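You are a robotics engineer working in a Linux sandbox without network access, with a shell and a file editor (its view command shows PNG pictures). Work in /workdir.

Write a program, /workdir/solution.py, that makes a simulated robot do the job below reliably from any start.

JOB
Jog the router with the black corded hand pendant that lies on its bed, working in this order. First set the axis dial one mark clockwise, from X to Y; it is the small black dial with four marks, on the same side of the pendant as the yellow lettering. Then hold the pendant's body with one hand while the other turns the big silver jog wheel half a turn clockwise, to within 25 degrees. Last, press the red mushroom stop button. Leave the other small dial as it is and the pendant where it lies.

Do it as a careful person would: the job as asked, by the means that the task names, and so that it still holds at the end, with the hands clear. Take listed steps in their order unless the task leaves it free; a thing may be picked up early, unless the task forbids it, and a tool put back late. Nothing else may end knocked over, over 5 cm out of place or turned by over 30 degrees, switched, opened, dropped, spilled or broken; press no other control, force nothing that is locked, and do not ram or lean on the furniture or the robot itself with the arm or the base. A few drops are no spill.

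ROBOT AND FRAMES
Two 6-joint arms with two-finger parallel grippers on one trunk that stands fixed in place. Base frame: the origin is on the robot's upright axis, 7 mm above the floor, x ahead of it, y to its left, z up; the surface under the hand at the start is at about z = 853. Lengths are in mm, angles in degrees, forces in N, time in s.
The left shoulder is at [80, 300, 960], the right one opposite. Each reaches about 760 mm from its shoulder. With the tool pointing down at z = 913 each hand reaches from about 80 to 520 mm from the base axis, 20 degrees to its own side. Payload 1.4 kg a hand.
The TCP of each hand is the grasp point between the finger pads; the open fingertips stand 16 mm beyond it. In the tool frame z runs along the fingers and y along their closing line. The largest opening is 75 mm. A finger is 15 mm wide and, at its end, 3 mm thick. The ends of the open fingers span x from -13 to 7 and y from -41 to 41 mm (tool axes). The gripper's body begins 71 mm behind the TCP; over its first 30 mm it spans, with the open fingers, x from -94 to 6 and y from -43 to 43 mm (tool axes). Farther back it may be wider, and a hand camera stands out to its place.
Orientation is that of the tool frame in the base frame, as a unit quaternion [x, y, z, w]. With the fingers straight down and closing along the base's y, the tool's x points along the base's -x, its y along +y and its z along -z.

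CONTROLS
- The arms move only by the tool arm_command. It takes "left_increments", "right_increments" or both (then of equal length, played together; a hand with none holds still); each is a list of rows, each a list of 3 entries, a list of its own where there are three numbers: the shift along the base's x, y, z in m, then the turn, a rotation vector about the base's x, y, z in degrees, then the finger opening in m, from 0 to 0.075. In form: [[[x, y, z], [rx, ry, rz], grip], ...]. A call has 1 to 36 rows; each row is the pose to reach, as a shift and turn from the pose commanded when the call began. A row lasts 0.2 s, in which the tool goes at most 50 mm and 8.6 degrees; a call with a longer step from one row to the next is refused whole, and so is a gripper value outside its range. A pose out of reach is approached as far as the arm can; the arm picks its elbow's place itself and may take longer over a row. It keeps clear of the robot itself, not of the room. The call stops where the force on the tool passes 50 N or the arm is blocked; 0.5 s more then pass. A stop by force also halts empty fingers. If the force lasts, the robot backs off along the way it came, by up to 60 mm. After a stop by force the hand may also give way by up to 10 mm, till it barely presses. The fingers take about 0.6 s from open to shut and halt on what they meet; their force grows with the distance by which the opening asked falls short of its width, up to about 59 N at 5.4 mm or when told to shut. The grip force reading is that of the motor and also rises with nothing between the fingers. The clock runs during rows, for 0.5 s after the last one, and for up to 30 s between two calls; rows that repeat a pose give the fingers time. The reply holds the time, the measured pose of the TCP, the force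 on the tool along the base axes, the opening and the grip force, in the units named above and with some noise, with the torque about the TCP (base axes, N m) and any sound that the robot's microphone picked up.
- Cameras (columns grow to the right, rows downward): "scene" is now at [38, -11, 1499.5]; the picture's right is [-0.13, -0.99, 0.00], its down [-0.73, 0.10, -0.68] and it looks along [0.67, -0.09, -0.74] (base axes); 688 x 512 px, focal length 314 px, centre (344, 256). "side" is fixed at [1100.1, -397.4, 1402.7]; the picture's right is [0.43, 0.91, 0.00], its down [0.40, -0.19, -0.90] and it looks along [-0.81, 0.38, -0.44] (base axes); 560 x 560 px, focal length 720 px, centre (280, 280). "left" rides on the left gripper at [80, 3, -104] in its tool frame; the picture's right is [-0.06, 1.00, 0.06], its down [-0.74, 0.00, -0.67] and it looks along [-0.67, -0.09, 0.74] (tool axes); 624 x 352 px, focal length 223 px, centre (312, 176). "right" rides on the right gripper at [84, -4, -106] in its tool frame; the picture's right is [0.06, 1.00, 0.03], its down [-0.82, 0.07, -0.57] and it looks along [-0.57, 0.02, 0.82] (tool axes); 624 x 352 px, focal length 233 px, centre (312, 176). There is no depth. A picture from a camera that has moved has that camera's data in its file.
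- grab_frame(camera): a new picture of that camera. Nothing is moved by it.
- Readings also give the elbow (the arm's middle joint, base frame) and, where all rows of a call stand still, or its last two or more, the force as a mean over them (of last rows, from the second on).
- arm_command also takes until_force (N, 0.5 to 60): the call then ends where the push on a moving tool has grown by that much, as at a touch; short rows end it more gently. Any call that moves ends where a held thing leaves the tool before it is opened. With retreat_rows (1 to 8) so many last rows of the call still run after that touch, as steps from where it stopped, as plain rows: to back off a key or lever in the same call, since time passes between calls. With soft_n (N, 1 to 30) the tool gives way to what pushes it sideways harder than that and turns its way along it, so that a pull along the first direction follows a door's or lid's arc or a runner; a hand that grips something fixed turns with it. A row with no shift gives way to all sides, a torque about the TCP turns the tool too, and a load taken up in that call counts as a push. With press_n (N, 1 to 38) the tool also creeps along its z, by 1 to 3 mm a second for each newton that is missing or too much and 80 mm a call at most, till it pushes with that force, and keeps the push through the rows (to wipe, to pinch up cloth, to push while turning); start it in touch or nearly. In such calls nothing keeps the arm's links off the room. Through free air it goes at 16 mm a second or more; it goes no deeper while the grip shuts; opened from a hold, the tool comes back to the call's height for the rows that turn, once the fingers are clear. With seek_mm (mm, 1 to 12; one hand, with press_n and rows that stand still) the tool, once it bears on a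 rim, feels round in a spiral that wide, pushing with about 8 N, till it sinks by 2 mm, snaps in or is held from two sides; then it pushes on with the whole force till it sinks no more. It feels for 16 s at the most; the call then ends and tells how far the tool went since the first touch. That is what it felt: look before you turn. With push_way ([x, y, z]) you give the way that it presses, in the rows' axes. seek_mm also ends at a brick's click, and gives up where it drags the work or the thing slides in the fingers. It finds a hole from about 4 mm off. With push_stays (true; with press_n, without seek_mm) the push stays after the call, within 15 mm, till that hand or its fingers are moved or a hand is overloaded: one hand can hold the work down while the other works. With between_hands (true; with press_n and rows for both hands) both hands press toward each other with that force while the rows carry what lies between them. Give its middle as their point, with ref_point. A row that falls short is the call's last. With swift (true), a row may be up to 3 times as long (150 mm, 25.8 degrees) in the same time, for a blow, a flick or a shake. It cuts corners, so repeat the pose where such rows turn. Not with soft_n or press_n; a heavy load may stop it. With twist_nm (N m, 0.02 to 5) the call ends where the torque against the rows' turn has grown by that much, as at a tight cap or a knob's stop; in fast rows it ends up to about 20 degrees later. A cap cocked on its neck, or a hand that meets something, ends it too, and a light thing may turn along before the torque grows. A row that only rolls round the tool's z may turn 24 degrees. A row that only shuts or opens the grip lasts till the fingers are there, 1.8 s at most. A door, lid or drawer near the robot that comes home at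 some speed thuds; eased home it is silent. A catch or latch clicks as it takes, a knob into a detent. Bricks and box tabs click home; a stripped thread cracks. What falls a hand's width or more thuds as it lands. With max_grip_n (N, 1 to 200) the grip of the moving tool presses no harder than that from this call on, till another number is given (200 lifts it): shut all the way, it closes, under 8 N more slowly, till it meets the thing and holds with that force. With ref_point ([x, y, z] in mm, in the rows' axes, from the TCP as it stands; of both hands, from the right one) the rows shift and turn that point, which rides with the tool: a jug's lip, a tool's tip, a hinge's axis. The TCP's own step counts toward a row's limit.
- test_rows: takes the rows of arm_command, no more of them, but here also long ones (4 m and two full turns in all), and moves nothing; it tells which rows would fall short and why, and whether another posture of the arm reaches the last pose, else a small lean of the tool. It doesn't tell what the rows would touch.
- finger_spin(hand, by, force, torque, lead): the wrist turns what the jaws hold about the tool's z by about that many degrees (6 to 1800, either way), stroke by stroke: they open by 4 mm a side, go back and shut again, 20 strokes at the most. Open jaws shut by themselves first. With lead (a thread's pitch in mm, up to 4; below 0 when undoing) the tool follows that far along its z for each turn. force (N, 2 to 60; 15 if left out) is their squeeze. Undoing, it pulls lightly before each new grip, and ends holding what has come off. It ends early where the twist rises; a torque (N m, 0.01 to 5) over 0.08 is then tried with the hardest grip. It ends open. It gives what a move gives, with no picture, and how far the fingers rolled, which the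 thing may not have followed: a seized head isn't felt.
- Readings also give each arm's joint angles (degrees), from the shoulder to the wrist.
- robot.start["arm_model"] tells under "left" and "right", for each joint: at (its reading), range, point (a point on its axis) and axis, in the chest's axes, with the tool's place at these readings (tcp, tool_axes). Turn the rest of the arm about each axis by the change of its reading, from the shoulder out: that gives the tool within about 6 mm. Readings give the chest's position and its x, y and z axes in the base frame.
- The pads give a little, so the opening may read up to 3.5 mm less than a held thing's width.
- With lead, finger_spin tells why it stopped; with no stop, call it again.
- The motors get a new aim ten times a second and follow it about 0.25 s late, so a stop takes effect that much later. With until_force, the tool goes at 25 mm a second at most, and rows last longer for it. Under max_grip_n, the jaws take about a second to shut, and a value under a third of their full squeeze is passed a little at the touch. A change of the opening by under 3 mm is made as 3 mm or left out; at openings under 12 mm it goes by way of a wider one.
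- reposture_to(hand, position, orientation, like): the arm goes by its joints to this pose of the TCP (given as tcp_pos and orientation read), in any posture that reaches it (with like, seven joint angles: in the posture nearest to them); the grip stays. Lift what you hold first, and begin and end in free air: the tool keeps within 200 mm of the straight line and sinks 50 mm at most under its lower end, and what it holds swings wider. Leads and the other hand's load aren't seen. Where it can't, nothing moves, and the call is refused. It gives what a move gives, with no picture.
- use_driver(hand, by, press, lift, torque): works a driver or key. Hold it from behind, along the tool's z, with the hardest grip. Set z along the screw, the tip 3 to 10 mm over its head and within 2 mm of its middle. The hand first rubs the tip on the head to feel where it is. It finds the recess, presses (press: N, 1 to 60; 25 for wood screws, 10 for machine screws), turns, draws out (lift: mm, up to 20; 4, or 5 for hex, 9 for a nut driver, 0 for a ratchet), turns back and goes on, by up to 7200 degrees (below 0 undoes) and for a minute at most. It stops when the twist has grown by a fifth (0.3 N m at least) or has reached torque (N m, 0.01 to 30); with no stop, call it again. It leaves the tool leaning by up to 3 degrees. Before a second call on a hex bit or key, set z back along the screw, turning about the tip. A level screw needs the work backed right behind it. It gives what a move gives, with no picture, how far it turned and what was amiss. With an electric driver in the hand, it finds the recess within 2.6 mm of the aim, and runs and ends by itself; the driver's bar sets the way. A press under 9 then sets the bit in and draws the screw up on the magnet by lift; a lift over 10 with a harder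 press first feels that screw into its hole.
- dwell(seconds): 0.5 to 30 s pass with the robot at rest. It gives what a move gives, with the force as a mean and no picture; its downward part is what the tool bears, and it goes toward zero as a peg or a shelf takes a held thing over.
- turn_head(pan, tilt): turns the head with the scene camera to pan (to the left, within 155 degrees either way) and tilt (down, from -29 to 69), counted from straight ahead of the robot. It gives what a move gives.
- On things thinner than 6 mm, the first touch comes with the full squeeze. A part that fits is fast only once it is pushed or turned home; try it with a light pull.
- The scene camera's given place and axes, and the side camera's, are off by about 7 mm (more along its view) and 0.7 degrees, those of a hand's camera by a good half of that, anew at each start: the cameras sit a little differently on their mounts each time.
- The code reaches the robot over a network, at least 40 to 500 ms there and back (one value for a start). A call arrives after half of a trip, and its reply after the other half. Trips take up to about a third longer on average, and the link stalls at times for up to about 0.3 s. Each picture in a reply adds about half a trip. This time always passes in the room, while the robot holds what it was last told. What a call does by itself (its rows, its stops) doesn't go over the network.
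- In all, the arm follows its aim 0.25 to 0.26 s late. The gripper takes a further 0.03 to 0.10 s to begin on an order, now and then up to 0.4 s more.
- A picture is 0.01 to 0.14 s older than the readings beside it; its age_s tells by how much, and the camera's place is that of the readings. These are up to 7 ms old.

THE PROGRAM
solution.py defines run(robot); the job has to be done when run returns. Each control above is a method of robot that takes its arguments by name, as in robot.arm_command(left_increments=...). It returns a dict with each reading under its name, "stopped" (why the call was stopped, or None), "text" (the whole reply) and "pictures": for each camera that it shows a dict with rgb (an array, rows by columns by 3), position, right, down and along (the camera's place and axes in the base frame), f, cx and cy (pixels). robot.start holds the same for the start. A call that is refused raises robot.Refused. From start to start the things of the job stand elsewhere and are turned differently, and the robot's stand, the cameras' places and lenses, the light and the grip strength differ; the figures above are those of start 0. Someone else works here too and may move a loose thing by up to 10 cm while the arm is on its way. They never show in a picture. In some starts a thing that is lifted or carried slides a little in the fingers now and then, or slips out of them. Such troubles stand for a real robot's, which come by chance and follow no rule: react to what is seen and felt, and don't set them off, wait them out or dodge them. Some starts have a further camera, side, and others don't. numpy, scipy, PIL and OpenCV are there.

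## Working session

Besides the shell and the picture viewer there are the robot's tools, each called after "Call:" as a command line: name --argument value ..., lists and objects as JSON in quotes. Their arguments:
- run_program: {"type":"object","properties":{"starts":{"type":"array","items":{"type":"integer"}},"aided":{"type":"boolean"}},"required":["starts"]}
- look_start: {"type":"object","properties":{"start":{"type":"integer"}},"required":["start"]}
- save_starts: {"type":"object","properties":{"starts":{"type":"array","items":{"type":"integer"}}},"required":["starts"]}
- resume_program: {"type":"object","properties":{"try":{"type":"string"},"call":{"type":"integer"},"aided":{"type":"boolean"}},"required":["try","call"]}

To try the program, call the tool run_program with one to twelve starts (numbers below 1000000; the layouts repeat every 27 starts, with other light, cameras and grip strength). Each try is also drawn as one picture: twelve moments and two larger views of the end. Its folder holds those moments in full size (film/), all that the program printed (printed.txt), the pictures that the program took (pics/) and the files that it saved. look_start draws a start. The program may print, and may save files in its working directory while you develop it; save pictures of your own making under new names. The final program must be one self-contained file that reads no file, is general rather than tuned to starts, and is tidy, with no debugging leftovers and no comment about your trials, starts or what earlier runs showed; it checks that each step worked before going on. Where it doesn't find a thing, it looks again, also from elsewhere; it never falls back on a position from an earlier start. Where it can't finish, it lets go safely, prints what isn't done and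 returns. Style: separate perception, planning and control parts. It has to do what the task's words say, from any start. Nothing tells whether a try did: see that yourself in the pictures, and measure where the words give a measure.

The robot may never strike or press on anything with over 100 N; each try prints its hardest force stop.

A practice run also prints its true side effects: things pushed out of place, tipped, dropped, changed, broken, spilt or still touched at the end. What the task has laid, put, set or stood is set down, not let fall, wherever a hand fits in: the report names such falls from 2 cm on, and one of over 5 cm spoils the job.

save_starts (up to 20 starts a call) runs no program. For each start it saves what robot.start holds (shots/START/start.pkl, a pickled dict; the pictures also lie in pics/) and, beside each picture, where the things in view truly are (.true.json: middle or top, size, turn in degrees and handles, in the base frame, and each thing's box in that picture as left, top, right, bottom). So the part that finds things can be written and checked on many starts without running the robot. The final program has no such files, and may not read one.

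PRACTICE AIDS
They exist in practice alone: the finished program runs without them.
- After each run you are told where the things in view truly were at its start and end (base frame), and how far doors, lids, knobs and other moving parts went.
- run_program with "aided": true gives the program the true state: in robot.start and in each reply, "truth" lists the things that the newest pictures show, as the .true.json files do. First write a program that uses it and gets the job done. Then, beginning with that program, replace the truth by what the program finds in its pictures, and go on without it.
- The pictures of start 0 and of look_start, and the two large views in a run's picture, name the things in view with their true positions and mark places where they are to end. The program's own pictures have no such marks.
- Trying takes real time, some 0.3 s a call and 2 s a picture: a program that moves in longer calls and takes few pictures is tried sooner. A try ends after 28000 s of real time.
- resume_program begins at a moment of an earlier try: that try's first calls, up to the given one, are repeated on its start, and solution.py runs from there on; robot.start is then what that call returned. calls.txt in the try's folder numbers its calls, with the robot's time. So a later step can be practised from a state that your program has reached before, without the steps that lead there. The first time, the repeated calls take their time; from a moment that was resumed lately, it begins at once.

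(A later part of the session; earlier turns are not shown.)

```bash
cd /workdir && cat src/d_control.py
```

```text
# ======================================================================================
# Control
# ======================================================================================

STROKE_YIELD = 0.98  # the share of a hand's swing that is not lost to the give of wrist and pads


def eased(count):
    """Fractions of a move that begins and ends gently."""
    return (1 - np.cos(np.linspace(0, np.pi, int(count) + 2)[1:])) / 2


class Arm:
    """One arm with its gripper and camera. Its goals are poses in the pendant's frame.

    The readings are off by an amount that changes slowly with the posture, so each arm keeps its
    own idea of where the pendant lies: the pose that agrees with its readings and its camera.
    """
    SLACK = np.array([0.08, 0.68, 0.35, 0.1, 0.35, 0.3])  # how far friction holds a joint back
    STIFFNESS = np.array([1400, 1400, 1400, 190, 190, 190])  # N mm a degree

    def __init__(self, robot, side):
        self.robot, self.side = robot, side
        self.kinematics = Kinematics(robot.start, side)
        self.opening, self.load, self.lead, self.clicks = FULL_OPENING, 0, np.zeros(6), 0
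        self.pendant, self.obstacles, self.sighted = None, [], False
        self.read(robot.start)
        self.rest = self.kinematics.joints(shift([0, 0, 130]) @ turn(Y_AXIS, -15, self.pose[:3, 3]) @ self.pose)
        self.picture = Picture(robot.start["pictures"][side])
        self.mount = find_fingers(self.picture, inverse(self.picture.pose) @ self.pose, self.width).pose
        self.camera = inverse(self.mount)[:3, 3]

    def read(self, reply):
        rotation = Rotation.from_quat(reply[self.side + "_orientation"]).as_matrix()
        self.reply, self.pose = reply, make_pose(rotation, reply[self.side + "_tcp_pos"])
        self.joints, self.width = self.kinematics.joints(self.pose), reply[self.side + "_opening"]

    def place(self):
        """The hand's pose in the pendant's frame."""
        return inverse(self.pendant) @ self.pose

    def miss(self, goal):
        """The way that the fingertips still have to go, in the base's axes."""
        return apply(self.pendant @ goal, TIP_CORNER) - apply(self.pose, TIP_CORNER)

    def above(self, goal, height):
        """The pose to which the shoulder alone raises this one."""
        return inverse(self.pendant) @ self.kinematics.raised(self.pendant @ goal, height)

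    def play(self, aims, **options):
        """Sends the joints' aims, of which the first is the present one, as rows of tool moves."""
        tool, path = self.kinematics.tool, [aims[0]]
        for aim in aims[1:]:
            before, after = tool(path[-1]), tool(aim)
            parts = max(norm((after - before)[:3, 3]) / 45, norm(rotation_between(before, after)) / 8)
            path.extend(np.linspace(path[-1], aim, int(parts) + 2)[1:])
        poses = tool(np.array(path + path[-1:]))
        for first in range(0, len(poses) - 1, 36):
            rows = make_rows(poses[first], poses[first + 1:first + 37], self.opening)
            self.read(self.robot.arm_command(**{self.side + "_increments": rows}, **options))
            self.clicks += "click" in str(self.reply.get("heard"))
            self.sighted = False
            if self.reply["stopped"]:
                self.load, self.lead = 0, np.zeros(6)
                raise Setback(f"the {self.side} arm was stopped: {self.reply['stopped']}")
            if "would meet" in self.reply["text"]:
                raise Setback(f"the {self.side} arm comes too near the rest of the robot")

    def aim(self, joints):
        """Where to aim the joints, past their friction and the load, to have them at these angles."""
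        return joints + self.lead + self.load * self.kinematics.levers(joints) / self.STIFFNESS

    def follow(self, path):
        aims = [self.aim(self.joints)]
        for joints, step in zip(path, np.diff([self.joints, *path], axis=0)):
            self.lead = np.clip(self.lead + 12 * step, -self.SLACK, self.SLACK)
            aims.append(self.aim(joints))
        self.play(aims)

    def glide(self, joints):
        """Goes through free air, evenly in all joints."""
        pose = self.kinematics.tool(joints)
        size = max(norm((pose - self.pose)[:3, 3]) / 24, norm(rotation_between(self.pose, pose)) / 4.5)
        self.follow(self.joints + np.outer(eased(size + 1), joints - self.joints))

    def parked(self):
        return np.abs(self.joints - self.rest).max() < 5

    def park(self):
        if not self.parked():
            self.glide(self.rest)

    def travel(self, goal):
        if not np.isfinite(self.kinematics.strain(self.pendant @ goal, leeway=10)):
            raise Setback(f"the {self.side} arm cannot reach far enough")
        self.glide(self.kinematics.joints(self.pendant @ goal))
        trace("travel", self.side, self.miss(goal))

    def nudge(self, offset):
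        """Shifts the fingertips a short way with the elbow still, which keeps the move exact."""
        moving, change = [0, 1, 3], np.zeros(6)
        for _ in range(2):
            change[moving] = np.linalg.solve(self.kinematics.tip_slopes(self.joints + change / 2)[moving].T, offset)
        self.follow(self.joints + np.outer(eased(norm(offset) / 5), change))

    def swing(self, centre, angle, goal=None):
        """Turns the hand clockwise about an upright axis; a free hand can be eased onto a goal."""
        shares, start = eased(abs(angle) / 3), self.place()
        poses = turn(Z_AXIS, -angle * shares, centre) @ start
        if goal is not None:
            rest = inverse(poses[-1]) @ goal
            poses = (poses @ shift(np.outer(shares, rest[:3, 3]))
                     @ twist(np.outer(shares, rotation_between(np.eye(4), rest))))
        self.follow(self.kinematics.joints(self.pendant @ poses))
        trace("swing", angle, self.miss(poses[-1]), rotation_between(self.place(), poses[-1]), self.width, self.joints[2])
        return -rotation_between(start, self.place())[2]

    def bear_down(self, force):
        """Has the soft joints press the fingertips straight down with this force."""
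        before = self.aim(self.joints)
        self.load = force
        self.lead = np.clip(force * self.kinematics.levers(self.joints) / 200, -1, 1) * self.SLACK
        self.play(np.linspace(before, self.aim(self.joints), 5))

    def set_jaws(self, opening, force=200):
        self.opening = opening
        self.play([self.joints] * (4 if opening else 6), max_grip_n=force)

    def holds(self, grasp):
        if grasp.width:
            return -4 < self.width - grasp.width < 6
        return norm(self.miss(grasp.pose)) < 12

    def grip(self, grasp, force):
        self.set_jaws(0, force)
        trace("grip", self.side, grasp.width, self.width)
        if not self.holds(grasp):
            raise Setback(f"the {self.side} fingers met {self.width} mm, not {grasp.width:.0f} mm")

    def withdraw(self):
        """Lets go and rises clear of the controls."""
        if self.load:
            self.bear_down(0)
        if self.opening < self.width - 2:
            self.set_jaws(min(self.width + 10, FULL_OPENING))
        for _ in range(3):
            lowest = min(tip_height(self.place()), apply(self.place(), self.camera)[2] - 15)
            if lowest < CRANK_TOP + 5:
                self.follow(np.linspace(self.joints, self.kinematics.joints(
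                    self.kinematics.raised(self.pose, CRANK_TOP + 20 - lowest)), 10)[1:])

    def view(self):
        """The newest picture, the pendant's pose in it, and the solids that may hide its parts."""
        pose = self.mount @ inverse(self.place())
        return self.picture, pose, hand_solids(self.mount, self.width) + [apply(pose, solid) for solid in self.obstacles]

    def look(self, close=False):
        """Finds the pendant in a new picture. A close look only corrects a recent finding."""
        self.picture = Picture(self.robot.grab_frame(camera=self.side)["pictures"][self.side])
        focus = np.clip(apply(self.place(), PAD), [-20, -60, 30], [20, 90, 60])
        for rough, least_support in ((False, 0.3),) if close else ((False, 0.62), (True, 0.36)):
            fit = track_pendant(*self.view(), focus, rough)
            pendant = self.pose @ inverse(self.mount) @ fit.pose
            least_support += 0.02 * min(norm(apply(pendant - self.pendant, focus)), 8)
            trace("look", self.side, "close" if close else "rough" if rough else "fine", fit.support * 100, fit.count, fit.doubt,
                  self.pendant[:3, :3] @ (apply(inverse(self.view()[1]) @ fit.pose, focus) - focus),
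                  rotation_between(np.eye(4), inverse(self.view()[1]) @ fit.pose), fit=fit.pose, guess=self.view()[1], focus=focus, solids=self.view()[2], mount=self.mount)
            if fit.support > least_support and fit.count > 45 and fit.doubt < 1.8:
                self.pendant, self.sighted = pendant, True
                break
        return self.sighted

    def look_from(self, goal, opening=FULL_OPENING):
        self.opening = opening
        self.travel(goal)
        if not self.look():
            raise Setback(f"the {self.side} camera does not find the pendant where it was")

    def home_in(self, goal, across, upward):
        """Nudges the fingertips to a goal until a picture shows them within these tolerances.

        Tells whether they got there, and did not land on something on the way down.
        """
        unspent, unseen = np.zeros(3), 0
        for count in range(8):
            unseen = 0 if self.sighted or self.look(close=True) else unseen + 1
            if unseen == 3:
                raise Setback(f"the {self.side} camera has lost sight of the pendant")
            miss = self.miss(goal)
            trace("home", self.side, miss, miss @ self.pose[:3, 1], unspent)
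            errors = np.abs([miss @ self.pose[:3, 1], norm(miss[:2]), miss[2]])
            if self.sighted and (errors < np.multiply([across, across + 1, upward], 1 + count // 5)).all():
                return True
            if norm(miss) > 70:
                break
            self.nudge(miss)
            unspent += self.miss(goal)
            if unspent[2] < -16 or norm(unspent) > 30:
                self.nudge(-unspent)
                break
        return False

    def reach(self, grasp, entry):
        """Brings the hand down onto a grasp, lined up from entry mm above it."""
        trace("REACH", self.side, grasp.width, grasp.cost, np.degrees(np.arccos(-grasp.pose[2, 2])), self.kinematics.joints(self.pendant @ grasp.pose), grasp=grasp.pose)
        self.opening = grasp.opening
        self.travel(self.above(grasp.pose, max(CRANK_TOP + 12 - tip_height(grasp.pose), entry + 10)))
        self.look()
        for _ in range(3):
            lined_up = self.home_in(shift(entry * Z_AXIS) @ grasp.pose, 0.8 if grasp.width == BODY_WIDTH else 2, 4)
            if lined_up and self.home_in(grasp.pose, 2, 2):
                return
        raise Setback(f"the {self.side} hand does not get to its place")


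class Job:
    """The three steps, each checked before the next. Any of them can be taken up again."""

    def __init__(self, robot):
        self.robot = robot
        self.arms = {side: Arm(robot, side) for side in ("left", "right")}
        self.planner = Planner(robot, self.arms)
        self.bed_z = self.arms["left"].pose[2, 3] - 30  # roughly: the hands start just over the bed
        self.dial, self.wheel, self.wheel_goal, self.grasp = MARK_X, 0, None, None

    def search(self):
        """Roughly where the pendant lies, by the head's camera or else by the side camera."""
        for gaze in (None, (0, 48), (25, 45), (-25, 45), (0, 60)):
            if gaze:
                self.robot.turn_head(pan=gaze[0], tilt=gaze[1])
            for camera in [name for name in ("scene", "side") if name in self.robot.start["pictures"]]:
                pendant = find_pendant(Picture(self.robot.grab_frame(camera=camera)["pictures"][camera]), self.bed_z)
                if pendant is not None:
                    return pendant
        raise Setback("no camera shows the pendant")

    def locate(self):
        """Finds the pendant afresh and has each hand take a look at it."""
        for arm in self.arms.values():
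            arm.park()
        pendant = self.search()
        for arm in self.arms.values():
            arm.pendant = pendant
            arm.look_from(self.planner.viewpoint(arm, PANEL_Z * Z_AXIS, 220, headroom=35))
            arm.park()

    def approach(self, plan, what):
        """Takes the best hand near its grasp, and has it choose again from what it sees there."""
        grasp = self.grasp = best(plan(), what)
        arm = self.arms[grasp.side]
        focus = np.clip(apply(grasp.pose, PAD), [0, -48, 45], [0, 60, 45])
        arm.look_from(self.planner.viewpoint(arm, focus, 190, headroom=25, grasp=grasp, hold=grasp.hold))
        self.grasp = best(similar(plan(), grasp), what)
        return arm, self.grasp

    def check_dial(self):
        """Reads the axis dial with both hands' cameras."""
        scores = 0
        for arm in sorted(self.arms.values(), key=Arm.parked):
            arm.look_from(self.planner.viewpoint(arm, AXIS_DIAL + BLADE_TOP * Z_AXIS, 150))
            scores = scores + pointer_scores(*arm.view())
            trace("DIAL", self.dial, DIAL_SETTINGS[scores.argmax()], scores.max(), likeliest(DIAL_SETTINGS, scores, self.dial, 6))
            arm.park()
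        self.dial = likeliest(DIAL_SETTINGS, scores, self.dial, 6)

    def turn_dial(self):
        """Turns the axis dial in small steps until it clicks in at Y."""
        arm, grasp = self.approach(lambda: self.planner.dial_grasps(self.dial), "the axis dial")
        arm.reach(grasp, 15)
        arm.grip(grasp, 40)
        start, lay, way = arm.place(), arm.pendant, np.sign(grasp.stroke)
        arm.bear_down(2)
        for step in [min(abs(grasp.stroke), 10)] + [4.5] * 12:
            clicks = arm.clicks
            arm.swing(AXIS_DIAL, way * step)
            arm.look(close=True) or arm.look()
            self.dial = MARK_Y - grasp.stroke - rotation_between(start, arm.place())[2]
            to_go, dragged = way * (MARK_Y - self.dial), abs(rotation_between(lay, arm.pendant)[2])
            trace("dial", self.dial, dragged, arm.width)
            if arm.clicks > clicks and to_go < 18:
                self.dial = MARK_Y
                break
            if to_go < -12 or dragged > 12:
                break
            if dragged > 4:
                arm.bear_down(8)
        arm.withdraw()

    def set_dial(self):
        for count in range(4):
            self.check_dial()
            if abs(self.dial - MARK_Y) < 7:
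                return
            if count < 3:
                self.turn_dial()
        raise Setback("the axis dial does not go to Y")

    def wheel_to_go(self):
        return HALF_TURN if self.wheel_goal is None else self.wheel_goal - self.wheel

    def holds(self):
        """Holds on the housing, from best to worst, that leave the other hand room at the wheel."""
        grips = self.planner.wheel_grips(self.planner.hold_grasps(), HALF_TURN)
        return (grip.hold for grip in self.planner.permitted(grips))

    def take_hold(self):
        arm, hold = self.approach(self.holds, "the housing while the other turns the wheel")
        arm.reach(hold, 22 if hold.width else 8)
        if hold.width:
            arm.grip(hold, 25)
        arm.bear_down(1 if hold.width else 5)
        arm.look(close=True)
        return hold._replace(pose=arm.place())

    def check_hold(self, arm, hold):
        self.arms[hold.side].read(arm.reply)
        if not self.arms[hold.side].holds(hold):
            self.grasp = hold
            raise Setback("the housing slipped from the hand that held it")

    def check_wheel(self, arm, hold):
        """Reads the wheel's crank pin from two sides."""
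        readings = []
        for aside in (-20, 20, 0, -35, 35):
            arm.look_from(self.planner.viewpoint(arm, WHEEL + WHEEL_TOP * Z_AXIS, 150, aside=aside, hold=hold))
            scores = crank_scores(*arm.view())
            trace("WHEEL", self.wheel, WHEEL_SETTINGS[scores.argmax()], scores.max(), inverse(arm.view()[1])[:3, 3] - WHEEL)
            if scores.any():
                readings.append(scores)
            if len(readings) == 2:
                self.wheel = likeliest(WHEEL_SETTINGS, sum(readings), self.wheel, 10)
                trace("WHEEL =", self.wheel, WHEEL_SETTINGS[sum(readings).argmax()])
                return

    def stroke_wheel(self, arm, grip):
        """Turns the wheel to its goal, pinching its rim anew for each stroke."""
        raised = shift(3 * Z_AXIS) @ grip.pose
        for _ in range(16):
            arm.grip(grip, 15)
            self.check_hold(arm, grip.hold)
            angle = arm.swing(WHEEL, min(self.wheel_to_go() / STROKE_YIELD, grip.stroke, key=abs))
            self.wheel += STROKE_YIELD * angle
            arm.set_jaws(grip.opening)
            if abs(self.wheel_to_go()) < 6 or not arm.home_in(turn(Z_AXIS, -angle, WHEEL) @ raised, 5, 4):
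                return
            arm.swing(WHEEL, -angle, raised)
            if not arm.home_in(grip.pose, 2, 2.5):
                return

    def turn_wheel(self):
        hold = self.take_hold()
        arm = self.arms["left" if hold.side == "right" else "right"]
        arm.obstacles = hand_solids(hold.pose, hold.width)
        for _ in range(6):
            self.check_wheel(arm, hold)
            if self.wheel_goal is None:
                self.wheel_goal = self.wheel + HALF_TURN
            if abs(self.wheel_to_go()) < 11:
                return
            _, grip = self.approach(lambda: self.planner.permitted(self.planner.wheel_grips([hold], self.wheel_to_go())), "the wheel")
            arm.reach(grip, 15)
            self.stroke_wheel(arm, grip)
            arm.withdraw()
        raise Setback("the wheel does not follow the hand")

    def press_stop(self):
        arm, push = self.approach(self.planner.stop_pushes, "the stop button")
        arm.reach(push, 8)
        clicks = arm.clicks
        for force in (3, 6, 10, 15, 21, 28, 36):
            arm.bear_down(force)
            trace("press", force, arm.miss(push.pose), arm.reply[arm.side + "_force"])
            if arm.clicks > clicks:
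                break
        arm.withdraw()
        arm.look_from(self.planner.viewpoint(arm, STOP_BUTTON + PANEL_Z * Z_AXIS, 170))
        if not stop_is_down(*arm.view()):
            raise Setback("the stop button does not stay down")

    def clear_hands(self):
        """Takes both hands away, the one that holds the housing last."""
        for arm in sorted(self.arms.values(), key=lambda arm: not arm.obstacles):
            for _ in range(3):
                try:
                    if arm.pendant is not None:
                        arm.withdraw()
                    arm.park()
                    break
                except (Setback, self.robot.Refused) as trouble:
                    print(f"While letting go: {trouble}")
            arm.obstacles = []

    def attempt(self, step):
        """Does a step; after a setback it lets go, looks again and starts the step over."""
        for count in range(5):
            try:
                self.grasp = None
                if count or self.arms["left"].pendant is None:
                    self.locate()
                step()
                return True
            except (Setback, self.robot.Refused) as trouble:
                print(f"Setback: {trouble}")
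                trace("SETBACK", trouble)
                if self.grasp:
                    self.planner.failures.append(self.grasp)
            finally:
                self.clear_hands()
        return False


def run(robot):
    job = Job(robot)
    steps = [(job.set_dial, "axis dial to Y"), (job.turn_wheel, "half turn of the wheel"),
             (job.press_stop, "stop button")]
    for index, (step, _) in enumerate(steps):
        if not job.attempt(step):
            print("Not done: " + ", ".join(name for _, name in steps[index:]))
            return
    turned = HALF_TURN + job.wheel - job.wheel_goal
    print(f"Done: axis dial at Y, wheel turned by {turned:.0f} degrees, stop button pressed.")
```

Call:
run_program --starts '[24,1,7,10,8]' --aided true

```text
start 24: the program ran to its end; ended at 736 s after 561 calls; force stops 0; side effects: none; picture: runs/011_start24/film.png
truly, at the start (base frame, mm): axis selector dial middle [667.0, 22.0, 909.0], turned to -15.0 degrees (shut -45.0, open 45.0); jog pendant middle [683.0, 30.0, 878.0], turned 56.0 degrees; jog wheel middle [728.0, -1.0, 908.0], turned to -0.0 degrees (shut 0.0, open 360.0); emergency stop button middle [640.0, 60.0, 917.0], slid to 0.0 (shut 0.0, open 4.0); pendant cord middle [742.0, 218.0, 809.0]; step selector dial middle [685.0, 49.0, 909.0], turned to -0.0 degrees (shut -35.0, open 35.0); brass setting block middle [809.0, 266.0, 869.0], turned -85.0 degrees
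truly, at the end (base frame, mm): axis selector dial middle [668.0, 19.0, 909.0], turned to 15.0 degrees (shut -45.0, open 45.0); jog pendant middle [685.0, 28.0, 878.0], turned 55.0 degrees; jog wheel middle [730.0, -4.0, 908.0], turned to 173.4 degrees (shut 0.0, open 360.0); emergency stop button middle [641.0, 58.0, 913.0], slid to 4.5 (shut 0.0, open 4.0); step selector dial middle [687.0, 46.0, 909.0], turned to 0.0 degrees (shut -35.0, open 35.0); pendant cord middle [743.0, 216.0, 809.0]; brass setting block middle [809.0, 266.0, 869.0], turned -85.0 degrees
truly, parts that move: axis selector dial turns from -45 (shut) to 45 (open) degrees: -15 at the start, -15.1 to 16.6 on the way, 15 at the end; jog wheel turns from 0 (shut) to 360 (open) degrees: -0 at the start, -0 to 173.4 on the way, 173.4 at the end; emergency stop button slides from 0 (shut) to 4 (open) mm: 0 at the start, 0 to 4.5 on the way, 4.5 at the end; step selector dial turns from -35 (shut) to 35 (open) degrees: -0 at the start, -0 to -0 on the way, 0 at the end; wooden clamp knob turns from -180 (shut) to 1800 (open) degrees: -128 at the start, -128 to -128 on the way, -128 at the end; wooden clamp arm turns from 0 (shut) to 80 (open) degrees: 0 at the start, 0 to 0 on the way, 0 at the end; secondary mouse button slides from 0 (shut) to 2 (open) mm: -0 at the start, -0 to -0 on the way, -0 at the end; spindle head slides from -70 (shut) to 75 (open) mm: -0 at the start, -0 to -0 on the way, -0 at the end
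Setback: the right fingers met 58.8 mm, not 46 mm
Setback: the right fingers met 0.0 mm, not 46 mm
Setback: the right arm was stopped: stopped in row 3 (right hand): the held thing left the tool; the commanded pose is now the measured one
Setback: the right fingers met 58.0 mm, not 46 mm
Done: axis dial at Y, wheel turned by 172 degrees, stop button pressed.

start 1: the program ran to its end; ended at 364 s after 223 calls; force stops 0; side effects: none; picture: runs/011_start1/film.png
truly, at the start (base frame, mm): axis selector dial middle [649.0, 87.0, 908.0], turned to -15.0 degrees (shut -45.0, open 45.0); jog pendant middle [668.0, 88.0, 878.0], turned 29.0 degrees; jog wheel middle [695.0, 40.0, 908.0], turned to 0.0 degrees (shut 0.0, open 360.0); emergency stop button middle [642.0, 134.0, 917.0], slid to 0.0 (shut 0.0, open 4.0); pendant cord middle [661.0, 210.0, 822.0]; step selector dial middle [678.0, 104.0, 908.0], turned to 0.0 degrees (shut -35.0, open 35.0); brass setting block middle [801.0, 294.0, 870.0], turned -87.0 degrees
truly, at the end (base frame, mm): axis selector dial middle [649.0, 87.0, 908.0], turned to 15.0 degrees (shut -45.0, open 45.0); jog pendant middle [668.0, 87.0, 878.0], turned 29.0 degrees; jog wheel middle [695.0, 38.0, 908.0], turned to 178.3 degrees (shut 0.0, open 360.0); emergency stop button middle [643.0, 134.0, 913.0], slid to 4.5 (shut 0.0, open 4.0); pendant cord middle [661.0, 210.0, 822.0]; step selector dial middle [678.0, 103.0, 908.0], turned to 0.0 degrees (shut -35.0, open 35.0); brass setting block middle [801.0, 294.0, 870.0], turned -87.0 degrees
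truly, parts that move: axis selector dial turns from -45 (shut) to 45 (open) degrees: -15 at the start, -15.2 to 17 on the way, 15 at the end; jog wheel turns from 0 (shut) to 360 (open) degrees: 0 at the start, -0.1 to 178.3 on the way, 178.3 at the end; emergency stop button slides from 0 (shut) to 4 (open) mm: 0 at the start, 0 to 4.5 on the way, 4.5 at the end; step selector dial turns from -35 (shut) to 35 (open) degrees: 0 at the start, 0 to 0 on the way, 0 at the end; wooden clamp knob turns from -180 (shut) to 1800 (open) degrees: -128 at the start, -128 to -128 on the way, -128 at the end; primary mouse button slides from 0 (shut) to 2 (open) mm: -0 at the start, -0 to -0 on the way, -0 at the end; secondary mouse button slides from 0 (shut) to 2 (open) mm: -0 at the start, -0 to -0 on the way, -0 at the end; wooden clamp arm turns from 0 (shut) to 80 (open) degrees: 0 at the start, 0 to 0 on the way, 0 at the end
Done: axis dial at Y, wheel turned by 176 degrees, stop button pressed.

start 7: the program ran to its end; ended at 232 s after 140 calls; force stops 0; side effects: none; picture: runs/011_start7/film.png
truly, at the start (base frame, mm): axis selector dial middle [635.0, -47.0, 900.0], turned to -15.0 degrees (shut -45.0, open 45.0); jog pendant middle [617.0, -43.0, 870.0], turned -164.0 degrees; jog wheel middle [602.0, 10.0, 900.0], turned to 0.0 degrees (shut 0.0, open 360.0); emergency stop button middle [631.0, -93.0, 909.0], slid to 0.0 (shut 0.0, open 4.0); pendant cord middle [645.0, 278.0, 740.0]; step selector dial middle [603.0, -55.0, 900.0], turned to 0.0 degrees (shut -35.0, open 35.0); brass setting block middle [790.0, 262.0, 862.0], turned -89.0 degrees
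truly, at the end (base frame, mm): axis selector dial middle [634.0, -48.0, 900.0], turned to 15.0 degrees (shut -45.0, open 45.0); jog pendant middle [615.0, -44.0, 870.0], turned -162.0 degrees; jog wheel middle [599.0, 9.0, 900.0], turned to 182.4 degrees (shut 0.0, open 360.0); emergency stop button middle [631.0, -95.0, 905.0], slid to 4.5 (shut 0.0, open 4.0); step selector dial middle [602.0, -58.0, 900.0], turned to 0.0 degrees (shut -35.0, open 35.0); pendant cord middle [643.0, 279.0, 741.0]; brass setting block middle [790.0, 262.0, 862.0], turned -89.0 degrees
truly, parts that move: axis selector dial turns from -45 (shut) to 45 (open) degrees: -15 at the start, -15 to 15 on the way, 15 at the end; jog wheel turns from 0 (shut) to 360 (open) degrees: 0 at the start, 0 to 182.4 on the way, 182.4 at the end; emergency stop button slides from 0 (shut) to 4 (open) mm: 0 at the start, 0 to 4.5 on the way, 4.5 at the end; step selector dial turns from -35 (shut) to 35 (open) degrees: 0 at the start, 0 to 0 on the way, 0 at the end; secondary mouse button slides from 0 (shut) to 2 (open) mm: -0 at the start, -0 to -0 on the way, -0 at the end; scroll wheel turns from 0 (shut) to 360 (open) degrees: 0 at the start, 0 to 0 on the way, 0 at the end; primary mouse button slides from 0 (shut) to 2 (open) mm: -0 at the start, -0 to -0 on the way, -0 at the end; wooden clamp knob turns from -180 (shut) to 1800 (open) degrees: -128 at the start, -128 to -128 on the way, -128 at the end
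Done: axis dial at Y, wheel turned by 180 degrees, stop button pressed.

start 10: the program ran to its end; ended at 249 s after 172 calls; force stops 0; side effects: none; picture: runs/011_start10/film.png
truly, at the start (base frame, mm): axis selector dial middle [489.0, -114.0, 902.0], turned to -15.0 degrees (shut -45.0, open 45.0); jog pendant middle [482.0, -132.0, 872.0], turned -84.0 degrees; jog wheel middle [427.0, -137.0, 901.0], turned to -0.0 degrees (shut 0.0, open 360.0); emergency stop button middle [534.0, -126.0, 910.0], slid to 0.0 (shut 0.0, open 4.0); step selector dial middle [492.0, -147.0, 902.0], turned to 0.0 degrees (shut -35.0, open 35.0); pendant cord middle [514.0, 87.0, 805.0]; brass setting block middle [756.0, 101.0, 862.0], turned -95.0 degrees
truly, at the end (base frame, mm): axis selector dial middle [491.0, -117.0, 902.0], turned to 15.0 degrees (shut -45.0, open 45.0); jog pendant middle [484.0, -135.0, 872.0], turned -84.0 degrees; jog wheel middle [429.0, -140.0, 901.0], turned to 174.9 degrees (shut 0.0, open 360.0); emergency stop button middle [536.0, -130.0, 906.0], slid to 4.5 (shut 0.0, open 4.0); step selector dial middle [494.0, -150.0, 902.0], turned to 0.0 degrees (shut -35.0, open 35.0); pendant cord middle [515.0, 86.0, 805.0]; brass setting block middle [756.0, 101.0, 862.0], turned -95.0 degrees
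truly, parts that move: axis selector dial turns from -45 (shut) to 45 (open) degrees: -15 at the start, -15 to 17 on the way, 15 at the end; jog wheel turns from 0 (shut) to 360 (open) degrees: -0 at the start, -0 to 174.9 on the way, 174.9 at the end; emergency stop button slides from 0 (shut) to 4 (open) mm: 0 at the start, 0 to 4.5 on the way, 4.5 at the end; step selector dial turns from -35 (shut) to 35 (open) degrees: 0 at the start, 0 to 0 on the way, 0 at the end; wooden clamp knob turns from -180 (shut) to 1800 (open) degrees: -128 at the start, -128 to -128 on the way, -128 at the end; wooden clamp arm turns from 0 (shut) to 80 (open) degrees: 0 at the start, 0 to 0 on the way, 0 at the end; primary mouse button slides from 0 (shut) to 2 (open) mm: -0 at the start, -0 to -0 on the way, -0 at the end; spindle head slides from -70 (shut) to 75 (open) mm: -0 at the start, -0 to -0 on the way, -0 at the end
Done: axis dial at Y, wheel turned by 174 degrees, stop button pressed.

start 8: the program ran to its end; ended at 281 s after 202 calls; force stops 0; side effects: none; picture: runs/011_start8/film.png
truly, at the start (base frame, mm): axis selector dial middle [534.0, 57.0, 899.0], turned to -15.0 degrees (shut -45.0, open 45.0); jog pendant middle [543.0, 73.0, 869.0], turned 89.0 degrees; jog wheel middle [598.0, 73.0, 899.0], turned to -0.0 degrees (shut 0.0, open 360.0); emergency stop button middle [490.0, 74.0, 908.0], slid to 0.0 (shut 0.0, open 4.0); step selector dial middle [534.0, 90.0, 899.0], turned to -0.0 degrees (shut -35.0, open 35.0); pendant cord middle [650.0, 308.0, 775.0]; brass setting block middle [734.0, 320.0, 860.0], turned -84.0 degrees; wooden clamp knob middle [809.0, 170.0, 913.0], turned to -128.0 degrees (shut -180.0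, open 1800.0); computer mouse middle [768.0, 68.0, 868.0], turned -61.0 degrees
truly, at the end (base frame, mm): axis selector dial middle [534.0, 57.0, 899.0], turned to 15.0 degrees (shut -45.0, open 45.0); jog pendant middle [542.0, 74.0, 869.0], turned 91.0 degrees; jog wheel middle [598.0, 75.0, 899.0], turned to 180.7 degrees (shut 0.0, open 360.0); emergency stop button middle [490.0, 73.0, 903.0], slid to 4.5 (shut 0.0, open 4.0); step selector dial middle [533.0, 90.0, 899.0], turned to -0.0 degrees (shut -35.0, open 35.0); pendant cord middle [650.0, 308.0, 774.0]; brass setting block middle [734.0, 320.0, 860.0], turned -84.0 degrees; wooden clamp knob middle [809.0, 170.0, 913.0], turned to -128.0 degrees (shut -180.0, open 1800.0)
truly, parts that move: axis selector dial turns from -45 (shut) to 45 (open) degrees: -15 at the start, -16.1 to 16 on the way, 15 at the end; jog wheel turns from 0 (shut) to 360 (open) degrees: -0 at the start, -0.1 to 180.8 on the way, 180.7 at the end; emergency stop button slides from 0 (shut) to 4 (open) mm: 0 at the start, 0 to 4.5 on the way, 4.5 at the end; step selector dial turns from -35 (shut) to 35 (open) degrees: -0 at the start, -0 to -0 on the way, -0 at the end; wooden clamp knob turns from -180 (shut) to 1800 (open) degrees: -128 at the start, -128 to -128 on the way, -128 at the end; secondary mouse button slides from 0 (shut) to 2 (open) mm: -0 at the start, -0 to -0 on the way, -0 at the end; primary mouse button slides from 0 (shut) to 2 (open) mm: -0 at the start, -0 to -0 on the way, -0 at the end; wooden clamp arm turns from 0 (shut) to 80 (open) degrees: 0 at the start, 0 to 0 on the way, 0 at the end
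Done: axis dial at Y, wheel turned by 184 degrees, stop button pressed.
```

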